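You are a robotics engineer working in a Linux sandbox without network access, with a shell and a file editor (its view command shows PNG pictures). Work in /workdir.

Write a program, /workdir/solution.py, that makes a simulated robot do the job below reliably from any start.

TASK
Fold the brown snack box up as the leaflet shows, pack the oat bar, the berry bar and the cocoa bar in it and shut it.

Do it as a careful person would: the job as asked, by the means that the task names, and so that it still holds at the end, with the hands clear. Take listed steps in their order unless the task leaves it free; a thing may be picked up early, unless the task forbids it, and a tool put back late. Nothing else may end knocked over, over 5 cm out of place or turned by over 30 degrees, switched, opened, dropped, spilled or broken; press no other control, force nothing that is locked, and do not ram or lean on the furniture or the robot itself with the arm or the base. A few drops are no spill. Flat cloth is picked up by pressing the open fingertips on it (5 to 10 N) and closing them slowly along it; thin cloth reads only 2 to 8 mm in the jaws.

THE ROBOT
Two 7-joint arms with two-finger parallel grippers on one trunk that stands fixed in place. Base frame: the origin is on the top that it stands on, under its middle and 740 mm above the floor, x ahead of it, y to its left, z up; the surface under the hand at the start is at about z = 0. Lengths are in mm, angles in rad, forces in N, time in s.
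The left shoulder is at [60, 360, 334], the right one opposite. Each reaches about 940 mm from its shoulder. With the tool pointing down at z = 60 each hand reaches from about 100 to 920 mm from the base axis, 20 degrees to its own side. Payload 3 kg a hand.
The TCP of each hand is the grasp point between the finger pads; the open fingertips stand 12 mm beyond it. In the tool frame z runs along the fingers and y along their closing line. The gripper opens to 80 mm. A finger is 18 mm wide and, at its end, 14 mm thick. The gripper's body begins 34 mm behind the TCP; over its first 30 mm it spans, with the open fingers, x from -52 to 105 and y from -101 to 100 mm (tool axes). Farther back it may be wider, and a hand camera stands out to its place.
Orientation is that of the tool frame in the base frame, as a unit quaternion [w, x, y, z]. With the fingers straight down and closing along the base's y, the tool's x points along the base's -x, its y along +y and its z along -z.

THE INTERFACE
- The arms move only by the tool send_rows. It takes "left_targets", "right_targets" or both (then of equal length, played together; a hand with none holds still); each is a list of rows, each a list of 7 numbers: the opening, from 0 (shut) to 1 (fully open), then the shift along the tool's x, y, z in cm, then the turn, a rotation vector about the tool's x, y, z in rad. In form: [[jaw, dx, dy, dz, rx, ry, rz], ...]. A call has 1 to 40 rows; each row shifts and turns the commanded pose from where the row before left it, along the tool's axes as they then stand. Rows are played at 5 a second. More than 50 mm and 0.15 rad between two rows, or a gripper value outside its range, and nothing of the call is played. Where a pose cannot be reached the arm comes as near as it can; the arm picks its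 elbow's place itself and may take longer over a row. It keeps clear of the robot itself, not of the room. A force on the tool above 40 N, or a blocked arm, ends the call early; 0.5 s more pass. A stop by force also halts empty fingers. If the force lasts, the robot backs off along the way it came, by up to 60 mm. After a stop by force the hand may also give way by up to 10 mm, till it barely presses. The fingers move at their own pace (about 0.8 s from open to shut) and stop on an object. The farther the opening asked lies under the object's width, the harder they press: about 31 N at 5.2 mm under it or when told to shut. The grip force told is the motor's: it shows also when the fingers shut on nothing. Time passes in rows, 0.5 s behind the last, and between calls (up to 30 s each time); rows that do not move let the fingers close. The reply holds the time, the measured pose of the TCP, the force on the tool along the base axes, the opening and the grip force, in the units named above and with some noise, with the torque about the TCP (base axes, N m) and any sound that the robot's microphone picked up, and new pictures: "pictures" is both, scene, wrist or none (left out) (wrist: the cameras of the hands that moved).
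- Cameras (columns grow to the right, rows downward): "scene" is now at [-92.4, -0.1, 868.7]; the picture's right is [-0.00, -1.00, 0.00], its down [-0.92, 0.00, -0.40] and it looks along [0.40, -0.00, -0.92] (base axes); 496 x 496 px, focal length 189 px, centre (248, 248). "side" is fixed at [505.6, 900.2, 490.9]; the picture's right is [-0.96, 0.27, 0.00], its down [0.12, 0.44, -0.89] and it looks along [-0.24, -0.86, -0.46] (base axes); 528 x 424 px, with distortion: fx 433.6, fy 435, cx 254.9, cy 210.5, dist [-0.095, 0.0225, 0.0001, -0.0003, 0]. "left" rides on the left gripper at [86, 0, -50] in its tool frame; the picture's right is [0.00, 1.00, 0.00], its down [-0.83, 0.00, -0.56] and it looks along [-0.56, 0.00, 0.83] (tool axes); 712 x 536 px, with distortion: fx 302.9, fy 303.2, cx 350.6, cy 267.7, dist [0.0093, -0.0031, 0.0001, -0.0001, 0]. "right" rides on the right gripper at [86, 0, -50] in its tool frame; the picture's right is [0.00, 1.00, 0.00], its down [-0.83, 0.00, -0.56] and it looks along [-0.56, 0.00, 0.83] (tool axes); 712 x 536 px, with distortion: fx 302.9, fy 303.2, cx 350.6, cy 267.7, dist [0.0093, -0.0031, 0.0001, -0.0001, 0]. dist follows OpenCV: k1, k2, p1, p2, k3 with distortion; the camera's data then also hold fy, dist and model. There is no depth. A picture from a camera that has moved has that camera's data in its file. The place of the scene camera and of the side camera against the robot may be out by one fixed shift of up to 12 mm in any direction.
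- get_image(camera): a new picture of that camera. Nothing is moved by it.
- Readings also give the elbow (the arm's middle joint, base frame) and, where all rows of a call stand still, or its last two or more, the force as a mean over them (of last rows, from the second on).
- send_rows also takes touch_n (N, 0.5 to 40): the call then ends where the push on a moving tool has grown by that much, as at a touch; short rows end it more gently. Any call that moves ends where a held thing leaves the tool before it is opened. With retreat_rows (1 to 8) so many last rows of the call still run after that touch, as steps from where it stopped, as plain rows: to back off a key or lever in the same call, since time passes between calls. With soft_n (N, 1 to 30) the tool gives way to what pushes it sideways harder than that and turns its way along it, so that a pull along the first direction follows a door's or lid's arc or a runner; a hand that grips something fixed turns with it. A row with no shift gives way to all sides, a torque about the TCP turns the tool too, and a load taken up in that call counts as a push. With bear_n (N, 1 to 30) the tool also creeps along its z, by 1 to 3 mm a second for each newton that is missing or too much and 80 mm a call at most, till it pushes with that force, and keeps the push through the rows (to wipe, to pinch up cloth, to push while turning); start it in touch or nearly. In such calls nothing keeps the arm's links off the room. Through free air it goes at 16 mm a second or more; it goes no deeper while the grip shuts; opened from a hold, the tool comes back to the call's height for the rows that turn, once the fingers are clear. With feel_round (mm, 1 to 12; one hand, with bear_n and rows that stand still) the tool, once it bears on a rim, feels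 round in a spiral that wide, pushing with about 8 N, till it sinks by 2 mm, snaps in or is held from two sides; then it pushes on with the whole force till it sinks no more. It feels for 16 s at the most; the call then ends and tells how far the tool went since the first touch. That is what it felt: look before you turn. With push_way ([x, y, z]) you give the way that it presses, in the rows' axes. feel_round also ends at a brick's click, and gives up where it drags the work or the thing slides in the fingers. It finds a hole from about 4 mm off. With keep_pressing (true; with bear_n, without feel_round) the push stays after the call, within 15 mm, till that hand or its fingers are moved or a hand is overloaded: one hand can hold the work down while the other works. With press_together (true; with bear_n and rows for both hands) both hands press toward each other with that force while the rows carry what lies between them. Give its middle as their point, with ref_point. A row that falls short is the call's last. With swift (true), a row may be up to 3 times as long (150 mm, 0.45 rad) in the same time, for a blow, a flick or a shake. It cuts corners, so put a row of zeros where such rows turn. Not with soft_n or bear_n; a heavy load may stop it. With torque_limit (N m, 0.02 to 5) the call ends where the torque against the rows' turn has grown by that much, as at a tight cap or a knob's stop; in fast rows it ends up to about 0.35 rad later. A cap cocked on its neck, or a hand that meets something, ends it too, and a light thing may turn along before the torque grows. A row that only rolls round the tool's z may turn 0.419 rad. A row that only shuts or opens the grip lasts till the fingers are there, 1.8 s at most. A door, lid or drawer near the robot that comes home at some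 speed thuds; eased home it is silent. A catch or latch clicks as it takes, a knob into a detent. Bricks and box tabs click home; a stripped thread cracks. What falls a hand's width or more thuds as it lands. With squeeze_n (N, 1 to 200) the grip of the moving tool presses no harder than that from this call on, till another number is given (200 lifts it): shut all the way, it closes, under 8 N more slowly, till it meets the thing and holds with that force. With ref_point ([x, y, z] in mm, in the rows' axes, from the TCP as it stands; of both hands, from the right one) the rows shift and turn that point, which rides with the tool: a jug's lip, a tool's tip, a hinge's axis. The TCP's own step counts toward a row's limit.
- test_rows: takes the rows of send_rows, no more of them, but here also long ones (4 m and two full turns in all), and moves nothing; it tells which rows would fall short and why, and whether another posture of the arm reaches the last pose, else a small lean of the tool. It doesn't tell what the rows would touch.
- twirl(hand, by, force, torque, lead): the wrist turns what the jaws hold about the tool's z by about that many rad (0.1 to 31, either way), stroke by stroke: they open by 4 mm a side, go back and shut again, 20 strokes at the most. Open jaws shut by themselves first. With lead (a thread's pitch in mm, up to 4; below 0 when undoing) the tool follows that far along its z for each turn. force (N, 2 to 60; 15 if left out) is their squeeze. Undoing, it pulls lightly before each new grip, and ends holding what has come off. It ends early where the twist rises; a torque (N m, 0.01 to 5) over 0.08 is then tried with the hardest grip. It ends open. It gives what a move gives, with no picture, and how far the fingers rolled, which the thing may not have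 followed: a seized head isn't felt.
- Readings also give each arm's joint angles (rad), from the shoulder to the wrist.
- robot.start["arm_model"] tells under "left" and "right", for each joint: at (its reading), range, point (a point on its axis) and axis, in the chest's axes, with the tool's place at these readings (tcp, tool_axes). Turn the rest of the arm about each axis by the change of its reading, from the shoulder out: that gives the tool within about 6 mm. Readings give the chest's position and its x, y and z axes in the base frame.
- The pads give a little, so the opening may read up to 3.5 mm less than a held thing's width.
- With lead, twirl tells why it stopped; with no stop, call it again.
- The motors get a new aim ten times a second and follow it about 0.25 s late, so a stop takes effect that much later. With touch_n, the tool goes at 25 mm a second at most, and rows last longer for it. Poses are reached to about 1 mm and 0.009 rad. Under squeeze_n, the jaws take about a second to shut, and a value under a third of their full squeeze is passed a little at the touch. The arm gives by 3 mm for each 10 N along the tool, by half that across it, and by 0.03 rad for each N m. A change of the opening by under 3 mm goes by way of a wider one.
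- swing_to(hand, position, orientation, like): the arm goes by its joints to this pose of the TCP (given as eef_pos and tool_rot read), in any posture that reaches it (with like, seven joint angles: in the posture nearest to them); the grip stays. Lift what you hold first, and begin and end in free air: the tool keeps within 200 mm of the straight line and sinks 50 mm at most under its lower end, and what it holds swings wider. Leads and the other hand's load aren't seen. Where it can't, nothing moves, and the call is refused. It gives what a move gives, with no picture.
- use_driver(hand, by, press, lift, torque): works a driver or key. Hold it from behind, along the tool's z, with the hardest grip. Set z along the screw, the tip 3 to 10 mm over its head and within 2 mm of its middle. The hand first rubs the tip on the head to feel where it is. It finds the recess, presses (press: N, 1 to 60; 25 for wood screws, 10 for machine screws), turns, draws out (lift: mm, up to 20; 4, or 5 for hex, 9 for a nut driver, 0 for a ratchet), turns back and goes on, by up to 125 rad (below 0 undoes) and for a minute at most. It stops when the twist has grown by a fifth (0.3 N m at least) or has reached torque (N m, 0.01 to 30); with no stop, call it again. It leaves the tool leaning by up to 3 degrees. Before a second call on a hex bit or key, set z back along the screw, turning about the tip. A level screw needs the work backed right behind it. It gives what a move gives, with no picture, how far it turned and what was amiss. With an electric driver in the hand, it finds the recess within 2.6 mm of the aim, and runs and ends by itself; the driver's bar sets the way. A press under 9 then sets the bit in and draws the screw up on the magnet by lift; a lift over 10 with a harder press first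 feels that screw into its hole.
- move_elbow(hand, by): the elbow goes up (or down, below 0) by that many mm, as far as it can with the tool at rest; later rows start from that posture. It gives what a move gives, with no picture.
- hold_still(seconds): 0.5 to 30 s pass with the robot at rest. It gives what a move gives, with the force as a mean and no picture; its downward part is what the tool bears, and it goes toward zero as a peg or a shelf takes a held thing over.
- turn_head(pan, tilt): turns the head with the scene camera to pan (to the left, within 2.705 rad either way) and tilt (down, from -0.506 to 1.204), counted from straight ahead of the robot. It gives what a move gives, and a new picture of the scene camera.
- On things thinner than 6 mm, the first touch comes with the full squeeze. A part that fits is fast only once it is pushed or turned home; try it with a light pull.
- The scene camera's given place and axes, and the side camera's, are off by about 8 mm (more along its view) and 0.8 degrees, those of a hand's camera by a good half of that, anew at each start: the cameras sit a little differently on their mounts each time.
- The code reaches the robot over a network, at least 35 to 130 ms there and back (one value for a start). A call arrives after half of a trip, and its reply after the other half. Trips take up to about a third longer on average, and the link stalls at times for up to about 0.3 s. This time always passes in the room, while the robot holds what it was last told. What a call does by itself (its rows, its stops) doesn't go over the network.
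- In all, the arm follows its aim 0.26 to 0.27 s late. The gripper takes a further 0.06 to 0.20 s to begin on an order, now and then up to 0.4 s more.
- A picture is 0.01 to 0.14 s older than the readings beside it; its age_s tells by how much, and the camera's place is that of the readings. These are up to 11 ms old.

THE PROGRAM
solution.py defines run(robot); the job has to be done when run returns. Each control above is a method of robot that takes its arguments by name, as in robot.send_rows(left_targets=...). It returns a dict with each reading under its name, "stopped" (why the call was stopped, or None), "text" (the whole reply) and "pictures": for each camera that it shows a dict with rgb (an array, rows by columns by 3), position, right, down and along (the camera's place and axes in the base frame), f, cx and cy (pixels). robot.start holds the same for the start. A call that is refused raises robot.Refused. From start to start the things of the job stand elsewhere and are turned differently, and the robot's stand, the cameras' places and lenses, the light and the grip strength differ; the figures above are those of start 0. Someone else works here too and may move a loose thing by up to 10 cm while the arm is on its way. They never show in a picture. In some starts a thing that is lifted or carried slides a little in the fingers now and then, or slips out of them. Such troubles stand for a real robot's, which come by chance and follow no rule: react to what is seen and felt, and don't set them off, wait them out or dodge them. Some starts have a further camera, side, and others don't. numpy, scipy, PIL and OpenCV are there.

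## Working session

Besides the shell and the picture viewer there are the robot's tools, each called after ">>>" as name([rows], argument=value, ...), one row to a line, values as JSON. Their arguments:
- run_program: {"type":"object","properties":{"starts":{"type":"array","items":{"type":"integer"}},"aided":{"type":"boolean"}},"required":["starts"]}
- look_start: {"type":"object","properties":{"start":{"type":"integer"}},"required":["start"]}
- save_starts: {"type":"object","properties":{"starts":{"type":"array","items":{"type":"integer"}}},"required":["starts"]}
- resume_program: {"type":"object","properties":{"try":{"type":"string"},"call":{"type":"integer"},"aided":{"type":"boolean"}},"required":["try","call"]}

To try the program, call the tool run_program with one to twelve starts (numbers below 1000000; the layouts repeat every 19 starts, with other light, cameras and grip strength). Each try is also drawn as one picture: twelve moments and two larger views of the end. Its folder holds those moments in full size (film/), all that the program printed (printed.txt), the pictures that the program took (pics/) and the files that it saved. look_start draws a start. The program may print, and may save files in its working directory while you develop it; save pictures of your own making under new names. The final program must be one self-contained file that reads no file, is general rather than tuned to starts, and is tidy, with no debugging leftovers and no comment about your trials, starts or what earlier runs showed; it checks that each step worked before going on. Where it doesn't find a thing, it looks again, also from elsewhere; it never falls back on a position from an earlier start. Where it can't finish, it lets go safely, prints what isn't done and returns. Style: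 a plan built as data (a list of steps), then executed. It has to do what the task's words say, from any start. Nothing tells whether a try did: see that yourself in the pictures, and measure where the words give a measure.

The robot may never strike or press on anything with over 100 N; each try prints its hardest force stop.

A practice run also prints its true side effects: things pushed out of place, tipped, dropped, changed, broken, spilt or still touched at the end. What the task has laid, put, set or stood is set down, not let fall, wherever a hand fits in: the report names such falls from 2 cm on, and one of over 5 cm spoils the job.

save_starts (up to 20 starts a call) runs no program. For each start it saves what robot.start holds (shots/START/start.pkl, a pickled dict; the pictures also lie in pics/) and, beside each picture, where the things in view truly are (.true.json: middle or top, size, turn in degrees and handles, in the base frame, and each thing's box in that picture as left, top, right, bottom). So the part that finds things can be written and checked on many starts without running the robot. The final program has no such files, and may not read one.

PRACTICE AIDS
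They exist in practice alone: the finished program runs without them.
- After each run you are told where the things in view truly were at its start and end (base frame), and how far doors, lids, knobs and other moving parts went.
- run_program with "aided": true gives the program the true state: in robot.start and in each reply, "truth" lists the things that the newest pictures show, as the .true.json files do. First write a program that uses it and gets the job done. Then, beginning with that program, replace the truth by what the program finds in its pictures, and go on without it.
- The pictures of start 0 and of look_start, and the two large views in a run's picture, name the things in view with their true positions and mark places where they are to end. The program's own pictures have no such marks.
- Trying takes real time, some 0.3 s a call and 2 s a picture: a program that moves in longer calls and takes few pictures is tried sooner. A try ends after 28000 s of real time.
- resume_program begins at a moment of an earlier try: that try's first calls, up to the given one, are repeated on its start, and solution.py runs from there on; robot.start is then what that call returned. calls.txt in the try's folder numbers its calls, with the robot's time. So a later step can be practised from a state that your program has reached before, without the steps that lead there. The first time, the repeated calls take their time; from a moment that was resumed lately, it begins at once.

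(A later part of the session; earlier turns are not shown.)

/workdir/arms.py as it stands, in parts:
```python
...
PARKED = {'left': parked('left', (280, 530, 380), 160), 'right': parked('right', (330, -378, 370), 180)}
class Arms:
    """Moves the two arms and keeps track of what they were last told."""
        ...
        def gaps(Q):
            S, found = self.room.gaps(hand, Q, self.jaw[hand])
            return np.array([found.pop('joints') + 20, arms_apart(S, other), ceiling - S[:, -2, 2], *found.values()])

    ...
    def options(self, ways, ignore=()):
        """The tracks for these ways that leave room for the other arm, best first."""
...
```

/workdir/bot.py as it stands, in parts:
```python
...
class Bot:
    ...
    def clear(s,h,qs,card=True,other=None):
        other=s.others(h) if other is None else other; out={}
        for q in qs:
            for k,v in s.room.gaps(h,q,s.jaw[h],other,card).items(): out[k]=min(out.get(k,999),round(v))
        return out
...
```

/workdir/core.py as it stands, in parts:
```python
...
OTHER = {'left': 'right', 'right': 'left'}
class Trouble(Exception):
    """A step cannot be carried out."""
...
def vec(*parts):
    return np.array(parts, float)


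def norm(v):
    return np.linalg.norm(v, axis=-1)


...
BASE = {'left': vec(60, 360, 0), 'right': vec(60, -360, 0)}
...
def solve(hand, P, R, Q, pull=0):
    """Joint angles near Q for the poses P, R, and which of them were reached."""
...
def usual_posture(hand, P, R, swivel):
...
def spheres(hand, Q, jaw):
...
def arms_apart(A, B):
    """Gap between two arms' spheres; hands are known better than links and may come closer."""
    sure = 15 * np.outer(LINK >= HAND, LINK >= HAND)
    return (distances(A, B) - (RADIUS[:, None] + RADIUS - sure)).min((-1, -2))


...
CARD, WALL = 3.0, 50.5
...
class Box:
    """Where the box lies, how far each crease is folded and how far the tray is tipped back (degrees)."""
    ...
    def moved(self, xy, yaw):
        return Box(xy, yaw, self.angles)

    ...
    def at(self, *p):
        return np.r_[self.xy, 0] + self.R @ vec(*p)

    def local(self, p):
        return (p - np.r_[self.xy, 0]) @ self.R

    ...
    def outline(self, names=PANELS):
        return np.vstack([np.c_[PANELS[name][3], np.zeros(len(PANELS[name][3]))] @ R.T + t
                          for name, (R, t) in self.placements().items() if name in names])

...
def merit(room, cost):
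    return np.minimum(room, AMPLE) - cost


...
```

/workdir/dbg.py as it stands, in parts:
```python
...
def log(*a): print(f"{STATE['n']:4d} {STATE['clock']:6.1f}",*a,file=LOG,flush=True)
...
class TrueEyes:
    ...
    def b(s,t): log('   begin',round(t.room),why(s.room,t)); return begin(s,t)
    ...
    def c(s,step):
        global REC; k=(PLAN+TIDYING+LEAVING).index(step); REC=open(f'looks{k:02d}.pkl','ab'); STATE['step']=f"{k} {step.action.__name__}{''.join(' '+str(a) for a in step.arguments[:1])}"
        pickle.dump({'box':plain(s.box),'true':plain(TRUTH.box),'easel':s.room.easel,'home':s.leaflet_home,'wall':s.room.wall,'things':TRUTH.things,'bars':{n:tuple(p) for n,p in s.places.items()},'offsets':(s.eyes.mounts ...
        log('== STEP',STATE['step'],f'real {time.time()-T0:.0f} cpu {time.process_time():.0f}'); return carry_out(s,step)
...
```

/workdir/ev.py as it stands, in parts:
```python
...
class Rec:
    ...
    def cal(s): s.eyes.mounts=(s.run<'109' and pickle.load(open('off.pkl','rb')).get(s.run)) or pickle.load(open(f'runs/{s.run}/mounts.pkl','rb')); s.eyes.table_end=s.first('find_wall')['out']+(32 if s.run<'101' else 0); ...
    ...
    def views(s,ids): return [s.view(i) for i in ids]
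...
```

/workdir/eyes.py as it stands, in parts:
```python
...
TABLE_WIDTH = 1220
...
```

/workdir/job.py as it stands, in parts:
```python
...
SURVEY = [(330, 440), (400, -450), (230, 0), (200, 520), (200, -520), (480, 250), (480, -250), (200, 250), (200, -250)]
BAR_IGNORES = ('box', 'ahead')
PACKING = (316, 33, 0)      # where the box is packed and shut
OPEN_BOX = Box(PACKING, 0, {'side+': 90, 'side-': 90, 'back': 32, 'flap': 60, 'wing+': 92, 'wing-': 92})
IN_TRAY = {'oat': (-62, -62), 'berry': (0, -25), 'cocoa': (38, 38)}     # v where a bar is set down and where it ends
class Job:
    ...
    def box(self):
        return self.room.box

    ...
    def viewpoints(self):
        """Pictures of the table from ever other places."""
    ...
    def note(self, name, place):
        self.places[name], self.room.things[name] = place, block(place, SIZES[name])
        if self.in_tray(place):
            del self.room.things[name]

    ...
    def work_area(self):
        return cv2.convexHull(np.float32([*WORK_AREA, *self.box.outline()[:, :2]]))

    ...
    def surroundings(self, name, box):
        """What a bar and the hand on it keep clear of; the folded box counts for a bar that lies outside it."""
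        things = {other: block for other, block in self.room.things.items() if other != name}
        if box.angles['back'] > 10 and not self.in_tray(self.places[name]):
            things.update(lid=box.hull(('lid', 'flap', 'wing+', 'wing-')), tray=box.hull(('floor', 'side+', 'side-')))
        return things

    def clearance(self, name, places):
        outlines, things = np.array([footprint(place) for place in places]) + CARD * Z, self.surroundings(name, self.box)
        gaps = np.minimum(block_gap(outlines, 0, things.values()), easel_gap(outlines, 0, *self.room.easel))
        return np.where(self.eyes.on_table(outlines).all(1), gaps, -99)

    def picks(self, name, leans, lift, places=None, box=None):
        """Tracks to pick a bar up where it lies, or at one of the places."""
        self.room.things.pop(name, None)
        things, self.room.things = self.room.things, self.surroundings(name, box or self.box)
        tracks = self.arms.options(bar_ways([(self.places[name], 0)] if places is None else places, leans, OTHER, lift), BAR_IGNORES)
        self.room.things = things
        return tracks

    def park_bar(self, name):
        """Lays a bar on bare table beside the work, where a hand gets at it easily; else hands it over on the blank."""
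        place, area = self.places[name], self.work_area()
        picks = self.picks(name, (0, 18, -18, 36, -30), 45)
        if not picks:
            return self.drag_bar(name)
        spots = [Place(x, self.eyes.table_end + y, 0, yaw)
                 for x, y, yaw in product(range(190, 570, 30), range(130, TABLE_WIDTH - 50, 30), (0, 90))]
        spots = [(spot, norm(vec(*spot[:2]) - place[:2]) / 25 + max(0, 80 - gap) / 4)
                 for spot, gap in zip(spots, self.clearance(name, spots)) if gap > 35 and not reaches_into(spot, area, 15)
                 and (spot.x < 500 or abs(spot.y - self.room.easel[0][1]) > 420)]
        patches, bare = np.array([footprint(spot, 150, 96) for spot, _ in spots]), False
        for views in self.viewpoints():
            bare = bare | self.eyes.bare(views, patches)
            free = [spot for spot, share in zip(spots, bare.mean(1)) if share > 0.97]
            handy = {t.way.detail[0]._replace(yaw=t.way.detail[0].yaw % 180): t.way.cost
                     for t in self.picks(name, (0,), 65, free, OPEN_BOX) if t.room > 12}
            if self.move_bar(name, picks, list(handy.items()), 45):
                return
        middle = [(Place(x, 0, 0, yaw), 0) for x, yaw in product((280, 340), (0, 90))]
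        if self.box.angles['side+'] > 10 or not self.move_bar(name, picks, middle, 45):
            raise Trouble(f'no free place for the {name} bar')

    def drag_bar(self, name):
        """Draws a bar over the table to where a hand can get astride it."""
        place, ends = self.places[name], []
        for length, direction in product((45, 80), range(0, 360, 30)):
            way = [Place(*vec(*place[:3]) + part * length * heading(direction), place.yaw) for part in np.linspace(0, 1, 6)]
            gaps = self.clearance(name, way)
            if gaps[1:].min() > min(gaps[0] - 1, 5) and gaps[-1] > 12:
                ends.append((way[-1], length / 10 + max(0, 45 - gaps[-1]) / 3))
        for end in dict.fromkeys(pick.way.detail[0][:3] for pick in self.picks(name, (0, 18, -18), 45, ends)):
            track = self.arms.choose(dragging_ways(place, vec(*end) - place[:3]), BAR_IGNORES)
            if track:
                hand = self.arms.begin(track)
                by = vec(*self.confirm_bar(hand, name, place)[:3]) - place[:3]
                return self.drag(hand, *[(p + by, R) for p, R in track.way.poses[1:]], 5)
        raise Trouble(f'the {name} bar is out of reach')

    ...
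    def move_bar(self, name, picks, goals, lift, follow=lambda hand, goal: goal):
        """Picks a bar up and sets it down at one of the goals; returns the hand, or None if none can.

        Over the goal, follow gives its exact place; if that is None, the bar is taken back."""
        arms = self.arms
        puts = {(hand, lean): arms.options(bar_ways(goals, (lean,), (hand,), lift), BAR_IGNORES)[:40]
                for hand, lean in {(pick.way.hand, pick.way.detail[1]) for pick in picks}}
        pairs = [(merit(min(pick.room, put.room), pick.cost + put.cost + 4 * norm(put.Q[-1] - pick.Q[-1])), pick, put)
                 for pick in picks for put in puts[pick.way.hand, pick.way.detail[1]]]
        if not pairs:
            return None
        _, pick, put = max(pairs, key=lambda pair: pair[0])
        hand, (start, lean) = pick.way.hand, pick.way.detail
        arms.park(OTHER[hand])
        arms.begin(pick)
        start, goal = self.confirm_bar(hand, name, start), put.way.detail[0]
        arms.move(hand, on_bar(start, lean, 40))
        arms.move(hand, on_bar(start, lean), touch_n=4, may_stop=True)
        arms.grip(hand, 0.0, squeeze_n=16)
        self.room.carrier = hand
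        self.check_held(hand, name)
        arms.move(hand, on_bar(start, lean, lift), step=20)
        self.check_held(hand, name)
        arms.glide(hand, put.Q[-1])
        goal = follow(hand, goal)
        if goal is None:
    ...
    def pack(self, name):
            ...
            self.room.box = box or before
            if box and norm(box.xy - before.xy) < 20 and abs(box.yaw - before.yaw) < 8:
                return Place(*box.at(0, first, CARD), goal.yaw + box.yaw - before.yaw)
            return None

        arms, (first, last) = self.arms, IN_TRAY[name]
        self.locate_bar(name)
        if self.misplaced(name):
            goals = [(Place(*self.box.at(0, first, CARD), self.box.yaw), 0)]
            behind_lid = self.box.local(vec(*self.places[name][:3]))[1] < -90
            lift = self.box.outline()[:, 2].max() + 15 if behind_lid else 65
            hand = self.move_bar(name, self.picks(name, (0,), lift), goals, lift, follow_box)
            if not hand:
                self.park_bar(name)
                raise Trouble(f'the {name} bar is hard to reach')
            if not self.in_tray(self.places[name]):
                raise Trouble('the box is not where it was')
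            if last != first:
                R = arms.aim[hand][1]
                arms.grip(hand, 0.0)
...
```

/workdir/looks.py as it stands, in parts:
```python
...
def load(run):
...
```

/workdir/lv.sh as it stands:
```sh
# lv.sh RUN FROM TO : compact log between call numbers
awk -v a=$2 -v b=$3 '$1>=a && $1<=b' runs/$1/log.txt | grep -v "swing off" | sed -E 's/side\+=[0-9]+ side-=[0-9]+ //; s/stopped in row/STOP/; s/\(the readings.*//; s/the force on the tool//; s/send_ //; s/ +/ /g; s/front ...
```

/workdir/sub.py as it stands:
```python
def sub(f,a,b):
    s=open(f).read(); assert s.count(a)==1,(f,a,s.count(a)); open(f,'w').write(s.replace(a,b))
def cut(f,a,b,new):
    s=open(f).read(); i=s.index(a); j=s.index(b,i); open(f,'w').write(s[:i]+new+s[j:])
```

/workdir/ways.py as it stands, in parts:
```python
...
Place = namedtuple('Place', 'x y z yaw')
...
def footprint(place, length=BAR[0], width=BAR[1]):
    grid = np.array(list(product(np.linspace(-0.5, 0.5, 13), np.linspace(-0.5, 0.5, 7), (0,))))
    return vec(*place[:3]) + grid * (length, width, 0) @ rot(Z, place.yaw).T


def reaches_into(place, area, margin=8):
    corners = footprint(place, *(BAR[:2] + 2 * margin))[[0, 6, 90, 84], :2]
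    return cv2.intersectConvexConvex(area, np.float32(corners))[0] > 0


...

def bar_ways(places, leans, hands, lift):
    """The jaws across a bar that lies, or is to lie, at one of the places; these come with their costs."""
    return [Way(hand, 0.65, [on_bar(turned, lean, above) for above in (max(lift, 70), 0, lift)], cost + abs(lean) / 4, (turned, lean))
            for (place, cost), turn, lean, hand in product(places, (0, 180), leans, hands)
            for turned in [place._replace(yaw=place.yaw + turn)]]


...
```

```bash
cd /workdir && cat > jb.py <<'E'
from ev import *
exec(open('/workdir/job.py').read())
def job_at(run,k,shot=None):
    r=Rec(run); r.cal(); s=pickle.load(open(f'runs/{run}/state{k}.pkl','rb')); j=Job.__new__(Job); j.arms=r.arms; j.room=r.arms.room; j.eyes=r.eyes; j.places={}; j.r=r
    j.room.box=Box(**s['box']); j.room.easel=s['easel']; j.room.wall=s['wall']; j.arms.engaged=set(); j.arms.random=np.random.default_rng(0)
    for n,p in s['bars'].items(): j.note(n,Place(*p))
    return j
def explain(j,ways,ignore=BAR_IGNORES):
    for w in ways:
        best=None
        for sw in (0,.35,-.35,.7,-.7,1.1,-1.1):
            P,R=(np.array([p[i] for p in w.poses]) for i in (0,1)); Q=usual_posture(w.hand,P[:1],R[:1],np.array([sw])); G={}
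            for k in range(len(P)):
                Q,ok=solve(w.hand,P[k:k+1],R[k:k+1],Q,pull=0 if k else 8); S,g=j.room.gaps(w.hand,Q,w.jaw,False); wr=P[k]-207*R[k][:,2]-BASE[w.hand]
                g['cramped']=[max(norm(wr[:2])-245,wr[2]-470)]; g['reach']=[99 if ok[0] else -99]; g['other']=arms_apart(S,spheres(OTHER[w.hand],PARKED[OTHER[w.hand]][None],1)[0])
                for a,v in g.items():
                    if a not in ignore: G[a]=min(G.get(a,999),v[0])
            if best is None or min(G.values())>min(best[1].values())+.5: best=(sw,G)
        print(w.hand,np.round(w.detail[0]),w.detail[1],best[0],{a:round(v) for a,v in best[1].items() if v<25})
E
cat > t9.py <<'E'
from jb import *
j=job_at('113_start113',18); j.room.box=j.box.moved((315,33),0); print(j.places, j.room.easel)
j.room.things=j.surroundings('oat',j.box)
explain(j,bar_ways([(j.places['oat'],0)],(0,18,-18),OTHER,65))
E
OMP_NUM_THREADS=1 python t9.py
```

```text
{'battery': Place(x=np.float64(503.0377027332318), y=np.float64(166.42909021512486), z=np.float64(0.0), yaw=np.float64(102.05752729906209)), 'oat': Place(x=np.float64(343.5687171267547), y=np.float64(388.2677200021085), z=np.float64(0.0), yaw=np.float64(-0.08824027213947454)), 'berry': Place(x=np.float64(520.8400295820201), y=np.float64(331.5467578354203), z=np.float64(0.0), yaw=np.float64(-2.8312181409305572)), 'cocoa': Place(x=np.float64(503.45075395107494), y=np.float64(-468.36395159379987), z=np.float64(0.0), yaw=np.float64(1.5496341389170003))} (array([ 514.36, -160.9 ]), np.float64(0.2875549571265342))
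left [344. 388.   0.  -0.] 0 0.35 {'joints': -7}
right [344. 388.   0.  -0.] 0 0 {'joints': 21, 'reach': -99, 'other': 14}
left [344. 388.   0.  -0.] 18 0 {}
right [344. 388.   0.  -0.] 18 0 {'reach': -99}
left [344. 388.   0.  -0.] -18 0 {'joints': -35, 'cramped': -24}
right [344. 388.   0.  -0.] -18 0.7 {'other base': 18, 'other': -1}
left [344. 388.   0. 180.] 0 0.35 {'joints': -7}
right [344. 388.   0. 180.] 0 0 {'joints': 21, 'reach': -99, 'other': 14}
left [344. 388.   0. 180.] 18 1.1 {'joints': 5, 'cramped': -24}
right [344. 388.   0. 180.] 18 0.7 {'other base': 18, 'other': -1}
left [344. 388.   0. 180.] -18 1.1 {}
right [344. 388.   0. 180.] -18 0 {'reach': -99}
```

```bash
cd /workdir && cat > e5.py <<'E'
from sub import *
sub('job.py','''        """Lays a bar on bare table beside the work, where a hand gets at it easily; else hands it over on the blank."""
        place, area = self.places[name], self.work_area()
''','''        """Lays a bar on bare table beside the work, where a hand gets at it easily; else hands it over on the blank."""
        place, area, folded = self.places[name], self.work_area(), self.box.angles['back'] > 10
''')
sub('job.py','''            return self.drag_bar(name)
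''','''            return self.drag_bar(name, (0, 18, -18))
''')
sub('job.py','''                 for spot, gap in zip(spots, self.clearance(name, spots)) if gap > 35 and not reaches_into(spot, area, 15)
                 and (spot.x < 500 or abs(spot.y - self.room.easel[0][1]) > 420)]''','''                 for spot, gap in zip(spots, self.clearance(name, spots))
                 if gap > 35 and (folded or not reaches_into(spot, area, 15))
                 and (spot.x < 500 or abs(spot.y - self.room.easel[0][1]) > 420)]''')
sub('job.py','''OPEN_BOX) if t.room > 12}''','''OPEN_BOX) if t.room > 12 and t.Q[:, 3].min() > BENT_ELBOW}''')
sub('job.py','''                return
        middle = [(Place(x, 0, 0, yaw), 0) for x, yaw in product((280, 340), (0, 90))]
        if self.box.angles['side+'] > 10 or not self.move_bar(name, picks, middle, 45):
            raise Trouble(f'no free place for the {name} bar')

    def drag_bar(self, name):
        """Draws a bar over the table to where a hand can get astride it."""''','''                return None
        middle = [(Place(x, 0, 0, yaw), 0) for x, yaw in product((280, 340), (0, 90))]
        if folded or not self.move_bar(name, picks, middle, 45):
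            self.drag_bar(name, (0,))
        return None

    def drag_bar(self, name, leans):
        """Draws a bar over the table to where a hand with one of these leans can get astride it."""''')
sub('job.py','''self.picks(name, (0, 18, -18), 45, ends)''','''self.picks(name, leans, 45, ends)''')
sub('job.py','''BAR_IGNORES = ('box', 'ahead')
''','''BAR_IGNORES = ('box', 'ahead')
BENT_ELBOW = 0.95           # rad; an arm that is straighter has little reach to spare
''')
E
python e5.py && cat > t10.py <<'E'
from jb import *
import sys
run=sys.argv[1]; j=job_at(run,18); j.room.box=j.box.moved((315,33),0); base=dict(j.places); rng=np.random.default_rng(int(sys.argv[2]))
ids=[c for c in j.r.calls if 'pack' in c['step'] and len(c['ids'])==3][0]['ids']; vs=j.r.views(ids)
Job.viewpoints=lambda s: iter([vs]); log=[]
def mb(self,name,picks,goals,lift,follow=None):
    arms=self.arms
    puts = {(hand, lean): arms.options(bar_ways(goals, (lean,), (hand,), lift), BAR_IGNORES)[:40] for hand, lean in {(pick.way.hand, pick.way.detail[1]) for pick in picks}}
    pairs = [(merit(min(pick.room, put.room), pick.cost + put.cost + 4 * norm(put.Q[-1] - pick.Q[-1])), pick, put) for pick in picks for put in puts[pick.way.hand, pick.way.detail[1]]]
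    if not pairs: return None
    _,pick,put=max(pairs,key=lambda p:p[0]); g=put.way.detail[0]; log.append(f'{pick.way.hand[0]}{pick.way.detail[1]}/{pick.room:.0f}->{g.x:.0f},{g.y:.0f}'); self.note(name,g._replace(x=g.x+rng.normal(0,2),y=g.y+rng.normal(0,2))); return pick.way.hand
Job.move_bar=mb; Arms.begin=lambda s,t:t.way.hand; Job.confirm_bar=lambda s,h,n,p:p
def drag(s,h,a,b,f): p=s.places['oat']; d=b[0]-a[0]; s.note('oat',p._replace(x=p.x+d[0],y=p.y+d[1])); log.append(f'drag{d[:2].round()}')
Job.drag=drag
places=[base['oat']]; 
while len(places)<int(sys.argv[3]):
    p=Place(rng.uniform(180,560),rng.choice([rng.uniform(340,620),rng.uniform(-640,-400)]),0,rng.uniform(0,180)); j.note('oat',p)
    if j.clearance('oat',[p])[0]>15 and min(norm(vec(p.x,p.y,0)-BASE[h]) for h in OTHER)>190: places.append(p)
n=0
for p in places:
    j.note('oat',p); log.clear(); ok=False
    try:
        for k in range(4):
            behind=j.box.local(vec(*j.places['oat'][:3]))[1]<-90; lift=j.box.outline()[:,2].max()+15 if behind else 65
            if j.move_bar('oat',j.picks('oat',(0,),lift),[(Place(*j.box.at(0,-62,CARD),0),0)],lift): ok=True; break
            j.park_bar('oat')
    except Trouble as t: log.append(str(t))
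    if len(log)>1 or not ok: print(run[-3:],np.round(p),log,'' if ok else 'FAIL',flush=True)
    else: n+=1
print(run,'direct',n)
E
(for r in 113_start113 113_start115; do OMP_NUM_THREADS=1 timeout 200 python t10.py $r 1 25; done > o1.txt 2>&1 & for r in 113_start108 113_start117; do OMP_NUM_THREADS=1 timeout 200 python t10.py $r 2 25; done > o2.txt 2>&1; wait); cat o1.txt o2.txt
```

```text
113 [344. 388.   0.  -0.] ['l-30/40->310,298', 'r0/29->315,-29'] 
113 [ 190. -511.    0.  142.] ['r-30/8->280,-602', 'r0/20->315,-29'] 
113 [285. 385.   0.  21.] ['l-30/25->310,298', 'r0/27->315,-29'] 
113 [ 253. -435.    0.  158.] ['r-30/14->340,-512', 'r0/17->315,-29'] 
113 [ 209. -589.    0.   24.] ['r-30/20->280,-602', 'r0/19->315,-29'] 
113 [ 237. -544.    0.   53.] ['r-30/10->310,-572', 'r0/22->315,-29'] 
113 [ 189. -554.    0.   17.] ['drag[ 40. -69.]', 'r0/11->315,-29'] 
113 [ 211. -491.    0.   21.] ['drag[ 69. -40.]', 'r-30/38->310,-572', 'r0/21->315,-29'] 
113 [260. 379.   0.   0.] ['r18/13->310,298', 'r0/29->315,-29'] 
113_start113 direct 16
115 [263. 520.   0. 141.] ['l-30/14->250,636', 'l0/25->315,-29'] 
115 [295. 467.   0.  73.] ['l-30/32->280,246', 'r0/33->315,-29'] 
115 [257. 413.   0.  87.] ['drag[ 69. -40.]', 'r0/15->315,-29'] 
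115 [285. 385.   0.  21.] ['l-30/25->280,276', 'r0/25->315,-29'] 
115 [ 253. -435.    0.  158.] ['drag[69. 40.]', 'r-30/29->550,-384', 'r0/41->315,-29'] 
115 [340. 526.   0. 151.] ['drag[-39.  22.]', 'l-18/30->250,636', 'l0/24->315,-29'] 
115 [268. 576.   0. 175.] ['l-18/32->250,636', 'l0/22->315,-29'] 
115 [317. 520.   0.  91.] ['l-18/27->550,606', 'l0/61->315,-29'] 
115 [253. 490.   0. 172.] ['l-30/20->250,636', 'l0/24->315,-29'] 
115 [230. 448.   0.  75.] ['l36/6->310,336', 'r0/12->315,-29'] 
115 [260. 379.   0.   0.] ['r18/13->280,276', 'r0/29->315,-29'] 
115 [282. 419.   0.  23.] ['l-30/27->280,276', 'r0/30->315,-29'] 
115 [255. 408.   0.  86.] ['drag[ 69. -40.]', 'r0/15->315,-29'] 
115 [262. 430.   0.  63.] ['l36/12->250,276', 'r0/16->315,-29'] 
115 [ 341. -435.    0.   40.] ['r-30/40->550,-384', 'r0/38->315,-29'] 
115 [243. 596.   0.  56.] ['l-18/41->250,636', 'l0/26->315,-29'] 
113_start115 direct 9
108 [361. 393.   0.  -2.] ['l-30/40->280,230', 'r0/23->315,-29'] 
108 [279. 424.   0. 108.] ['r36/11->280,290', 'r0/22->315,-29'] 
108 [ 266. -507.    0.    8.] ['r-30/31->310,-580', 'r0/24->315,-29'] 
108 [ 200. -492.    0.   46.] ['drag[ 69. -40.]', 'r-30/16->310,-580', 'r0/24->315,-29'] 
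108 [ 258. -528.    0.   21.] ['r-30/25->310,-580', 'r0/24->315,-29'] 
108 [341. 423.   0.  28.] ['l-30/40->280,230', 'r0/25->315,-29'] 
108 [ 288. -426.    0.   84.] ['r36/9->340,-520', 'r0/18->315,-29'] 
108 [315. 393.   0.  33.] ['l-30/41->280,230', 'r0/23->315,-29'] 
108 [244. 440.   0.  27.] ['l36/11->250,260', 'r0/31->315,-29'] 
108 [ 249. -597.    0.   10.] ['r-18/30->310,-580', 'r0/24->315,-29'] 
108 [347. 402.   0. 170.] ['l-30/40->280,230', 'r0/23->315,-29'] 
113_start108 direct 14
117 [ 266. -507.    0.    8.] ['drag[69. 40.]', 'r-18/23->370,-432', 'r0/16->315,-29'] 
117 [184. 572.   0.  10.] ['l-30/23->280,588', 'l0/14->315,-29'] 
117 [ 200. -492.    0.   46.] ['the oat bar is out of reach'] FAIL
117 [341. 423.   0.  28.] ['l-18/20->340,318', 'r0/36->315,-29'] 
117 [ 288. -426.    0.   84.] ['drag[80.  0.]', 'r0/13->315,-29'] 
117 [315. 393.   0.  33.] ['l-30/31->310,318', 'r0/15->315,-29'] 
117 [347. 402.   0. 170.] ['l-18/35->340,288', 'r0/41->315,-29'] 
117 [226. 568.   0.  70.] ['l-30/40->280,588', 'l0/11->315,-29'] 
117 [221. 584.   0. 140.] ['l-30/18->280,588', 'l0/11->315,-29'] 
117 [ 277. -425.    0.   40.] ['l-18/8->280,-372', 'l0/15->280,-372', 'l0/14->280,-372', 'l0/15->280,-372'] FAIL
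117 [ 254. -422.    0.   43.] ['l-18/8->280,-372', 'l0/13->280,-372', 'l0/13->280,-372', 'l0/16->280,-372'] FAIL
113_start117 direct 14
```

```bash
cd /workdir && sh lv.sh 113_start112 186 200 150 | grep -v fit_; sh lv.sh 113_start112 240 250 150| grep -v fit_; sh lv.sh 113_start113 176 186 150| grep -v fit_; sh lv.sh 113_start113 335 347 150| grep -v fit_; sh lv.sh 113_start117 283 295 150| grep -v fit_; sh lv.sh 113_start116 603 618 150| grep -v fit_;  sh lv.sh 113_start119 198 208 150| grep -v fit_
```

```text
 186 307.1 r [60.7 59.6 15.1] F [ 4.3 -1.4 18.3] w 79.7
 187 307.9 r [60.6 59.6 15.1] F [ 7.2 -2.3 25.4] w 79.7
 188 309.1 l [-148. 66.2 17.6] F [ 0.3 -0.8 -0.2] w 0.2 | hold [ 5.4 -3.1 23.2] dq 0.002
 189 311.1 l [-147.6 65.4 13.4] F [-0.9 -0.4 2. ] w 0.2 bear_n=3 | hold [ 6.9 -2.3 25.3] dq 0.002
 190 313.3 l [-142.2 65.7 13.5] F [-15.6 2.9 9.8] w 0.2 bear_n=17 | hold [ 5.3 -3.4 24. ] dq 0.002
 191 315.1 l [-136.8 64.6 34.9] F [-13.6 0.1 0.4] w 0.2 bear_n=17 | hold [ 6.9 -2. 24.4] dq 0.004
 192 315.9 l [-148.9 66.6 40.6] F [ 0.3 -0.4 -0.4] w 0.2 | hold [ 6. -2.8 24.7] dq 0.002
 193 316.9 l [-147.7 66.3 17.1] F [-0.2 0.5 -0.2] w 0.2 | hold [ 5.5 -4. 25. ] dq 0.000
 194 318.9 l [-147.5 66.1 13.4] F [-0.4 0.1 3.9] w 0.2 bear_n=3 | hold [ 6.3 -2.8 25.2] dq 0.000
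 195 321.1 l [-141.5 65.9 13.5] F [-18.9 4.2 7. ] w 0.2 bear_n=17 | hold [ 6. -3.1 24.7] dq 0.000
 196 323.2 l [-130.9 65.5 38.8] F [-10.6 1.3 2.8] w 0.2 bear_n=17 | hold [ 6.7 -2.9 25.2] dq 0.002
 197 324.0 r [61.2 59.8 15.1] F [ 4.1 -2.3 16.7] w 79.7
 198 324.8 r [61.2 59.8 15.2] F [ 5.4 -1. 15.8] w 79.7
 199 327.2 l [-93.3 66.4 54.3] F [-1.2 0.4 -1.8] w 0.2 | hold [0.6 0. 4.1] dq 0.009 STOP 9 (right hand): passed its limit at 40 N 
 199 327.2 !! TROUBLE the left hand was stopped: STOP 9 (right hand): passed its limit at 40 N 
 200 328.0 l [-92.6 66.8 84.9] F [-0.1 -0. 1. ] w 0.2 | hold [-0.4 0.3 0.1] dq 0.004
 240 387.6 == STEP 8 fold_ear fe- real 718 cpu 49
 240 387.6 begin 30 l[180,12]
 241 391.1 l [-12.2 -0.2 249.3] F [ 0.8 0.1 -0.4] w 0.1
 242 393.8 swing l [-121.1 133.7 81.9] F [0.9 0.3 0.3] w 0.1
 242 393.8 begin 29 r[50,50,0,0]
 243 396.3 swing r [49.7 50.1 82.2] F [ 0.5 -0.8 0.4] w 79.8 | hold [-0.1 0. 0.7] dq 0.004
 246 398.1 r [49.7 50. 21.4] F [-0.3 -0.6 0.3] w 79.8
 247 400.3 r [49.7 50.1 15.1] F [ 2.5 -0.9 6.9] w 79.8 bear_n=7
 248 401.1 r [49.7 50.1 15. ] F [ 3. -1.6 12.1] w 79.8
 249 402.5 l [-121.2 133.6 27.5] F [ 0.7 -0.2 0.9] w 0.1 | hold [ 3.5 -1.2 12.3] dq 0.002
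 250 406.5 l [-48.6 109.1 30.1] F [ 0.1 -0.1 1.2] w 0.1 | hold [ 0.8 -0.6 5.7] dq 0.003 STOP 17 (right hand): passed its limit at 40 N 
 250 406.5 !! TROUBLE the left hand was stopped: STOP 17 (right hand): passed its limit at 40 N 
 176 305.4 == STEP 8 fold_ear fe- real 541 cpu 39
 176 305.4 begin 14 l[150,0] ea14
 177 308.8 l [-16.4 0.2 249.6] F [-0.2 0.4 0.1] w 0.2
 178 311.1 swing l [-125.6 131.7 82. ] F [-1.1 0.5 -0.6] w 0.2
 178 311.1 begin 12 r[50,0,0,0] jo12
 179 313.6 swing r [50.1 -0. 82.8] F [ 0.3 -0.1 -0.2] w 79.6 | hold [-1.2 -0. -0.4] dq 0.004
 182 315.2 r [49.9 -0.6 21.9] F [0.5 0.1 0.1] w 79.6
 183 317.4 r [49.4 -0.9 15.3] F [-0.2 -1.4 5.3] w 79.7 bear_n=7
 184 318.2 r [49.4 -0.9 15.2] F [ 2.9 -1.1 13.4] w 79.7
 185 319.6 l [-125.8 130.3 29.8] F [-0.1 0.8 0.2] w 0.2 | hold [ 2.9 -1.3 12.8] dq 0.002
 186 323.8 l [-50.7 113.2 27.5] F [0.2 0.6 0.2] w 0.2 | hold [ 4.9 0.6 19.1] dq 0.002 STOP 19 (right hand): passed its limit at 40 N 
 186 323.8 !! TROUBLE the left hand was stopped: STOP 19 (right hand): passed its limit at 40 N 
 335 557.9 swing l [ 12.9 207.4 82.6] F [-1.1 -0.3 -0.7] w 0.0
 335 557.9 begin 21 r[0,-58,-90,0] jo21 bo10
 336 560.2 swing r [ 0.6 -58.2 82.4] F [-0.4 -0.5 0.7] w 80.2 | hold [-1. -0.1 0. ] dq 0.007
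 339 561.9 r [ -0.3 -58.8 21.1] F [ 0.2 -0.2 0.1] w 80.2
 340 564.1 r [ -0.2 -58.8 15. ] F [-1.6 -0.2 7.1] w 80.2 bear_n=7
 341 564.9 r [ -0.2 -58.8 14.9] F [-2.8 -2.4 17.7] w 80.2
 342 565.6 r [ -0.2 -58.8 14.8] F [-3.8 -4.3 24.9] w 80.2
 343 566.9 l [ 13.8 204.1 16.9] F [ 0.3 0.2 -0.2] w 0.0 | hold [-4.8 -3.8 25.2] dq 0.002
 344 568.8 l [ 13.6 204.5 13.4] F [ 0.6 -1.5 3.2] w 0.0 bear_n=3 | hold [-3.4 -5.1 25.4] dq 0.002
 345 571.0 l [ 13.4 199.9 13.6] F [0.8 9.8 5.8] w 0.0 bear_n=12 | hold [-3.4 -4.4 25.3] dq 0.000
 346 572.8 l [ 13.3 192.2 48.5] F [0.9 5.7 0.3] w 0.0 bear_n=12 | hold [-3.3 -4.6 24.2] dq 0.002
 347 573.7 l [ 13.2 195.4 49.1] F [-0.7 0.4 0.2] w 0.0 | hold [-0.2 -0.4 0.2] dq 0.004 STOP 1 (right hand): passed its limit at 40 N 
 347 573.7 !! TROUBLE the left hand was stopped: STOP 1 (right hand): passed its limit at 40 N 
 283 481.0 swing r [ -0.4 -57.4 81.7] F [ 0.3 -0.1 0.1] w 79.6 | hold [ 0. -0.2 0.9] dq 0.002
 286 482.6 r [ -0.2 -58.8 21.6] F [ 0.3 -0.2 0.9] w 79.6
 287 484.8 r [ 0. -58.9 15.2] F [-0.4 -1. 6.9] w 79.7 bear_n=7
 288 485.6 r [ 0. -58.9 15.1] F [-2.8 -3.1 18.8] w 79.7
 289 486.4 r [ 0.1 -58.9 15. ] F [-3.4 -3.5 21.5] w 79.7
 290 487.2 r [ 0.1 -58.9 15. ] F [-4.2 -4.4 25.1] w 79.7
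 291 489.1 l [ 12.2 205.1 17.7] F [ 0.1 0.6 -0.5] w 0.0 | hold [-3.3 -4.5 24.8] dq 0.000
 292 491.1 l [ 12.5 204.9 13.4] F [-1.5 -0.2 4.9] w 0.0 bear_n=3 | hold [-3.4 -4.3 25.6] dq 0.002
 293 493.3 l [ 12.5 199.9 13.6] F [ 1.5 11.7 8.1] w 0.0 bear_n=12 | hold [-4.3 -5. 26.1] dq 0.000
 294 495.1 l [ 12.2 192.4 47.5] F [-0.9 7. 0.8] w 0.0 bear_n=12 | hold [-4.8 -4.5 29.2] dq 0.002
 295 495.9 l [ 12.2 195.4 48.1] F [-0.2 -0.3 1.1] w 0.0 | hold [-0.7 0.6 0.7] dq 0.004 STOP 1 (right hand): passed its limit at 40 N 
 295 495.9 !! TROUBLE the left hand was stopped: STOP 1 (right hand): passed its limit at 40 N 
 603 895.0 r [ 134.5 -271.2 17.6] F [0.5 0.1 0.3] w 0.4 | hold [-0.1 6.3 24. ] dq 0.004
 604 897.0 r [ 134.5 -270.5 13.5] F [-0.4 -0.5 3.3] w 0.4 bear_n=3 | hold [ 1.3 5.6 24.9] dq 0.000
 605 899.2 r [ 128.1 -271.5 13.9] F [15.9 -4.2 -0.5] w 0.4 bear_n=17 | hold [-4.1 5. 25.3] dq 0.004
 606 901.1 r [ 116.9 -270.9 34.3] F [-1.4 0.5 -0.3] w 0.4 bear_n=17 | hold [-6.2 3.8 23.9] dq 0.002
 607 901.9 r [ 139.7 -270.8 38.5] F [0.7 0.1 0.6] w 0.4 | hold [-5.6 4. 24.8] dq 0.000
 608 902.9 r [ 135.3 -269.6 17.8] F [ 0.9 -0.6 -0.2] w 0.4 | hold [-4.9 3.3 25.6] dq 0.000
 609 904.9 r [ 136.1 -270.1 13.4] F [-1.4 -0.8 4.3] w 0.4 bear_n=3 | hold [-4.6 3.5 24.3] dq 0.000
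 610 907.1 r [ 126.7 -269.6 14.4] F [16.4 -0.8 2.3] w 0.4 bear_n=17 | hold [-5.7 3.9 24.2] dq 0.002
 611 909.0 r [ 116.7 -269.7 35.3] F [10.4 -1.5 1.8] w 0.4 bear_n=17 | hold [-5.6 3.5 25.2] dq 0.000
 612 909.8 r [ 137.9 -272.1 39.6] F [ 0.1 -0.9 0.6] w 0.4 | hold [-4.7 4. 24.2] dq 0.000
 613 910.8 r [ 134.1 -271.5 16.9] F [ 0.2 -0.1 0.2] w 0.4 | hold [-5.6 3.5 25. ] dq 0.000
 614 912.8 r [ 133.9 -271.8 13.4] F [-0.4 -0.6 2.5] w 0.4 bear_n=3 | hold [-5.1 3.2 24.5] dq 0.000
 615 915.0 r [ 125. -271.3 15.4] F [15.8 -1.2 5.7] w 0.4 bear_n=17 | hold [-5.4 3.3 24.1] dq 0.002
 616 917.1 r [ 110.4 -271.1 34.9] F [6.3 0.6 0.8] w 0.4 bear_n=17 | hold [-4.9 3.4 25.5] dq 0.000
 617 917.9 l [ -62. -227.1 16.8] F [-6.1 2.2 15.2] w 79.7
 618 920.0 r [ 86.2 -271.1 46.9] F [ 2.4 -0.5 -0.7] w 0.4 | hold [-2. -0.7 1.9] dq 0.012 STOP 8 (left hand): passed its limit at 40 N 
 618 920.0 !! TROUBLE the right hand was stopped: STOP 8 (left hand): passed its limit at 40 N 
 198 347.6 == STEP 8 fold_ear fe- real 623 cpu 41
 198 347.6 begin 17 l[150,0] ea17
 199 350.9 l [-15.9 -1.2 248.9] F [-1.1 0.1 -0.7] w 0.1
 200 353.2 swing l [-125.6 132.1 81.7] F [-0.4 0.4 -0.1] w 0.1
 200 353.2 begin 12 r[50,0,0,0] jo12
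 201 355.8 swing r [49.8 0.5 82. ] F [-0.2 0.1 -0.2] w 80.0 | hold [-0.6 -0.2 0.3] dq 0.006
 204 357.7 r [50.4 -1. 21.3] F [ 1. -0.9 0.7] w 80.0
 205 360.0 r [50.3 -0.4 15.4] F [ 2. -1.3 6.5] w 80.0 bear_n=7
 206 360.9 r [50.3 -0.4 15.3] F [ 3.8 -2. 12.7] w 80.0
 207 362.4 l [-125.4 132. 28.6] F [-0.3 -0.3 -1. ] w 0.1 | hold [ 3.2 -1.8 13.8] dq 0.001
 208 366.5 l [-53.1 114.2 28.8] F [-0.4 0.7 0.8] w 0.1 | hold [1. 0.1 7. ] dq 0.003 STOP 18 (right hand): passed its limit at 40 N 
 208 366.5 !! TROUBLE the left hand was stopped: STOP 18 (right hand): passed its limit at 40 N 
```

```bash
cd /workdir && cat > e6.py <<'E'
from sub import *
cut('job.py','    def park_bar(self, name):','    def drag_bar(','''    def spare_spots(self, name):
        """Places for a bar, with their costs, that are clear of the known things and of the folding that is to come."""
        place, area, folded = self.places[name], self.work_area(), self.box.angles['back'] > 10
        spots = [Place(x, self.eyes.table_end + y, 0, yaw)
                 for x, y, yaw in product(range(190, 570, 30), range(130, TABLE_WIDTH - 50, 30), (0, 90))]
        return [(spot, far / 25 + max(0, 80 - gap) / 4)
                for spot, gap in zip(spots, self.clearance(name, spots)) for far in [norm(vec(*spot[:2]) - place[:2])]
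                if gap > 35 and far > 40 and (folded or not reaches_into(spot, area, 15))
                and (spot.x < 500 or abs(spot.y - self.room.easel[0][1]) > 420)]

    def handy(self, name, spots):
        """Those of the spots from which a bar can be packed with ease."""
        lifts = [packing_lift(OPEN_BOX, spot) for spot, _ in spots]
        tracks = [track for lift in set(lifts)
                  for track in self.picks(name, (0,), lift, [spot for spot, its in zip(spots, lifts) if its == lift], OPEN_BOX)
                  if track.room > 12 and track.Q[:, 3].min() > BENT_ELBOW]
        return list({spot._replace(yaw=spot.yaw % 180): t.way.cost for t in tracks for spot in t.way.detail[:1]}.items())

    def park_bar(self, name):
        """Lays a bar on bare table beside the work; else hands it over on the flat blank, or drags it."""
        picks = self.picks(name, (0, 18, -18, 36, -30), 45)
        if not picks:
            self.drag_bar(name, (0, 18, -18))
            return
        spots = self.spare_spots(name)
        patches, bare = np.array([footprint(spot, 150, 96) for spot, _ in spots]), False
        for views in self.viewpoints():
            bare = bare | self.eyes.bare(views, patches)
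            free = [spot for spot, share in zip(spots, bare.mean(1)) if share > 0.97]
            if self.move_bar(name, picks, self.handy(name, free), 45):
                return
        middle = [(Place(x, 0, 0, yaw), 0) for x, yaw in product((280, 340), (0, 90))]
        if self.box.angles['side+'] > 10 or not self.move_bar(name, picks, middle, 45):
            self.drag_bar(name, (0,))

''')
sub('job.py','''            goals = [(Place(*self.box.at(0, first, CARD), self.box.yaw), 0)]
            behind_lid = self.box.local(vec(*self.places[name][:3]))[1] < -90
            lift = self.box.outline()[:, 2].max() + 15 if behind_lid else 65
''','''            goals, lift = [(Place(*self.box.at(0, first, CARD), self.box.yaw), 0)], packing_lift(self.box, self.places[name])
''')
sub('ways.py','''def bar_ways(''','''def packing_lift(box, place):
    """How high a bar is carried from its place into the box: over the lid, if it lies behind that."""
    return box.outline()[:, 2].max() + 15 if box.local(vec(*place[:3]))[1] < -90 else 65


def bar_ways(''')
E
python e6.py; (for r in 113_start113 113_start116 113_start112; do OMP_NUM_THREADS=1 timeout 200 python t10.py $r 3 40; done > o1.txt 2>&1 & for r in 113_start117 113_start118 113_start110; do OMP_NUM_THREADS=1 timeout 200 python t10.py $r 2 40; done > o2.txt 2>&1; wait); cat o1.txt o2.txt | grep "FAIL\|direct\|Error\|line"; cat o1.txt o2.txt | wc -l; sh lv.sh 113_start114 345 400 140 | sed 's/| hold.*//' | grep -v "swing\|bear_n=3"
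```

```text
113_start113 direct 21
113_start116 direct 20
113_start112 direct 23
117 [ 200. -492.    0.   46.] ['the oat bar is out of reach'] FAIL
113_start117 direct 24
113_start118 direct 22
113_start110 direct 15
121
 345 579.8 l [ 0.5 36.3 249.4] F [ 0.3 0.4 -0.5] w 0.0
 346 582.0 begin 20 r[0,-58,-90,0] jo20 bo10
 349 584.4 fit_box [66, 67] (282.4,-60.1,0.6) fe+=85 fe-=85 be+=86 be-=84 front=7 top=6 inner=2 err [ 0.6 -0.7] 0.1 top-7 [0.99] 0.1s
 350 586.0 r [ 0.1 -58.1 21.6] F [0. 0.2 0.8] w 79.6
 351 588.2 r [ -0.1 -57.6 15.3] F [-0.8 0.7 6.7] w 79.6 bear_n=7
 352 589.0 r [ 0. -57.6 15.1] F [-3.2 -0.9 20.4] w 79.6
 353 589.8 r [ 0. -57.6 15. ] F [-4.9 -1.9 24.8] w 79.6
 354 591.0 l [ 12.3 205.4 16.6] F [ 0.2 -0.3 0.3] w 0.0 
 356 595.2 l [ 12. 197.3 13.3] F [ 0.1 11.6 4.9] w 0.0 bear_n=12 
 357 597.0 l [ 12.8 183.3 49.3] F [-0.9 1. 0.2] w 0.0 bear_n=12 
 358 597.8 l [ 12.1 208.9 53.8] F [ 0.5 -0.2 0. ] w 0.0 
 359 598.8 l [ 12.1 205.1 17.4] F [-0.2 0.2 0.8] w 0.0 
 361 603.0 l [ 11.6 199. 13.3] F [ 0.5 11.4 8. ] w 0.0 bear_n=12 
 362 604.8 l [ 11.6 184.1 49.1] F [-0.5 1.6 -0.3] w 0.0 bear_n=12 
 363 605.6 l [ 12.9 208. 52.7] F [ 0.4 -0.6 0. ] w 0.0 
 364 606.6 l [ 13. 203.7 17.5] F [ 0.1 -0.1 -0.9] w 0.0 
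 366 610.8 l [ 12.6 197.7 13.2] F [ 0.7 10.8 4.4] w 0.0 bear_n=12 
 367 612.6 l [ 12.3 183.5 49.2] F [ 0.3 1.1 -0.3] w 0.0 bear_n=12 
 368 613.5 l [ 13.1 209.1 53.9] F [-0.4 0. -0.1] w 0.0 
 369 614.5 l [ 13.9 204.1 17.6] F [-0.6 -0.5 -0.1] w 0.0 
 371 618.7 l [ 13.3 197.9 13.2] F [0.7 9.4 3.9] w 0.0 bear_n=12 
 372 620.5 l [ 13.3 182.9 48.7] F [0.1 1.4 0.4] w 0.0 bear_n=12 
 373 621.3 l [ 13.3 208.4 53.2] F [ 0.2 0.2 -0.5] w 0.0 
 374 622.3 l [ 13.3 204.5 18. ] F [-0. -0.7 -0.4] w 0.0 
 376 626.5 l [ 13. 197.9 13.4] F [1.4 9.1 5.3] w 0.0 bear_n=12 
 377 628.3 l [ 12.7 184.4 49.3] F [-0.7 1.4 0.3] w 0.0 bear_n=12 
 378 629.1 l [ 12.5 209. 53.6] F [ 0.1 -0.1 -0.3] w 0.0 
 379 630.1 l [ 12.9 205.4 17.1] F [ 0.3 0.6 -0.1] w 0.0 
 381 634.4 l [ 12.6 197.9 13.3] F [ 0.6 10. 5.8] w 0.0 bear_n=12 
 382 636.2 l [ 12.7 183.6 49.5] F [-0.3 1.8 -0.5] w 0.0 bear_n=12 
 383 637.0 l [ 12.9 208.8 53.4] F [ 0.2 -1. 0.5] w 0.0 
 383 637.0 !! TROUBLE the edge slips off the finger
 384 637.9 l [ 13.1 208.8 84.6] F [ 0.4 0.2 -0.3] w 0.0 
 385 638.7 r [ -0.2 -58.1 20.7] F [ 0.4 -0.4 1.4] w 79.6
 386 639.7 r [ 0.7 -57.6 85. ] F [ 1. -0.2 0.8] w 79.6
 388 643.7 l [ 13.2 208.9 84.6] F [-0.2 0.1 0.1] w 79.5
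 391 645.9 fit_box [68, 69] (282.5,-60.1,0.7) fe+=84 fe-=85 be+=86 be-=84 front=8 top=9 inner=3 err [-0.1 -0.7] 0.4 top-7 [0.99] 0.8s
 391 645.9 begin 20 l[-12,0] jo20
 392 648.6 l [ 0. 35.7 249.5] F [-0.6 -0.5 -0.8] w 0.0
 393 650.7 begin 20 r[0,-58,-90,0] jo20 bo10
 396 653.1 fit_box [70, 71] (283.2,-60.0,0.7) fe+=83 fe-=84 be+=86 be-=83 front=9 top=9 inner=3 err [ 0.5 -0.7] 0.3 top-7 [0.99] 0.1s
 397 654.7 r [ -0.2 -58.3 20.2] F [-0.2 -0.5 0.2] w 79.6
 398 656.9 r [ -0.4 -58.5 15.2] F [-1.8 -1.4 7.8] w 79.7 bear_n=7
 399 657.8 r [ -0.4 -58.5 15.1] F [-3.5 -3.2 18.2] w 79.7
 400 658.6 r [ -0.4 -58.5 15.1] F [-4.3 -3.7 22. ] w 79.7
```

```bash
cd /workdir; ls; wc -l core.py arms.py ways.py eyes.py job.py; cat mkfinal.sh; grep -n "raised" job.py | head -20
```

```text
arms.py
bot.py
bt.py
col.py
cols.pkl
core.py
dbg.py
dev.py
dry.py
dryall.sh
e.py
e1.py
e2.py
e3.py
e4.py
e5.py
e6.py
ev.py
ev2.py
eyes.py
eyes_old.py
jb.py
job.py
job_aided.py
kin.py
lay.py
lay2.py
lg.sh
lib0.py
looks.py
lv.sh
mk.sh
mkdev.sh
mkfinal.sh
mont.py
mv.py
o0
o1
o1.txt
o19.py
o2.txt
off.pkl
old
ops.py
ov.py
ov2.py
p1.py
p2.py
p3.py
p4.py
panda.py
pics
raw.py
res.py
runs
s1.py
s10.py
s11.py
s12.py
s2.py
s3.py
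s4.py
s5.py
s6.py
s7.py
s8.py
s9.py
scan.py
shots
solution.py
st.py
st2.py
start0
stn.py
sub.py
t.py
t1.py
t10.py
t2.py
t3.py
t4.py
t5.py
t6.py
t7.py
t71.py
t8.py
t9.py
tall.py
tb2.py
tbar.py
tcal.py
tfork.py
tips.py
tleaf.py
tnoexp.py
tr.py
tri.py
ub.pkl
ub.py
ways.py
x_roll.txt
   374 core.py
   258 arms.py
   348 ways.py
   457 eyes.py
   737 job.py
  2174 total
cat core.py arms.py ways.py eyes.py job.py > solution.py
python -c "import solution" && python -m pyflakes solution.py 2>/dev/null | head; wc -l solution.py; date
441:    def catch(self, hand, lifter, push, raised=False):
442:        """Rubs a panel's edge up off the table; unless it is raised already, the first pass only loosens the crease."""
443:        arms, length, met, loose = self.arms, lifter.edge.length, None, raised
454:            held = raised or -arms.force(hand) @ lifter.inward > 2
497:        self.catch(hand, lifter, 12, raised=self.box.outline(['inner'])[:, 2].max() > 22)
```

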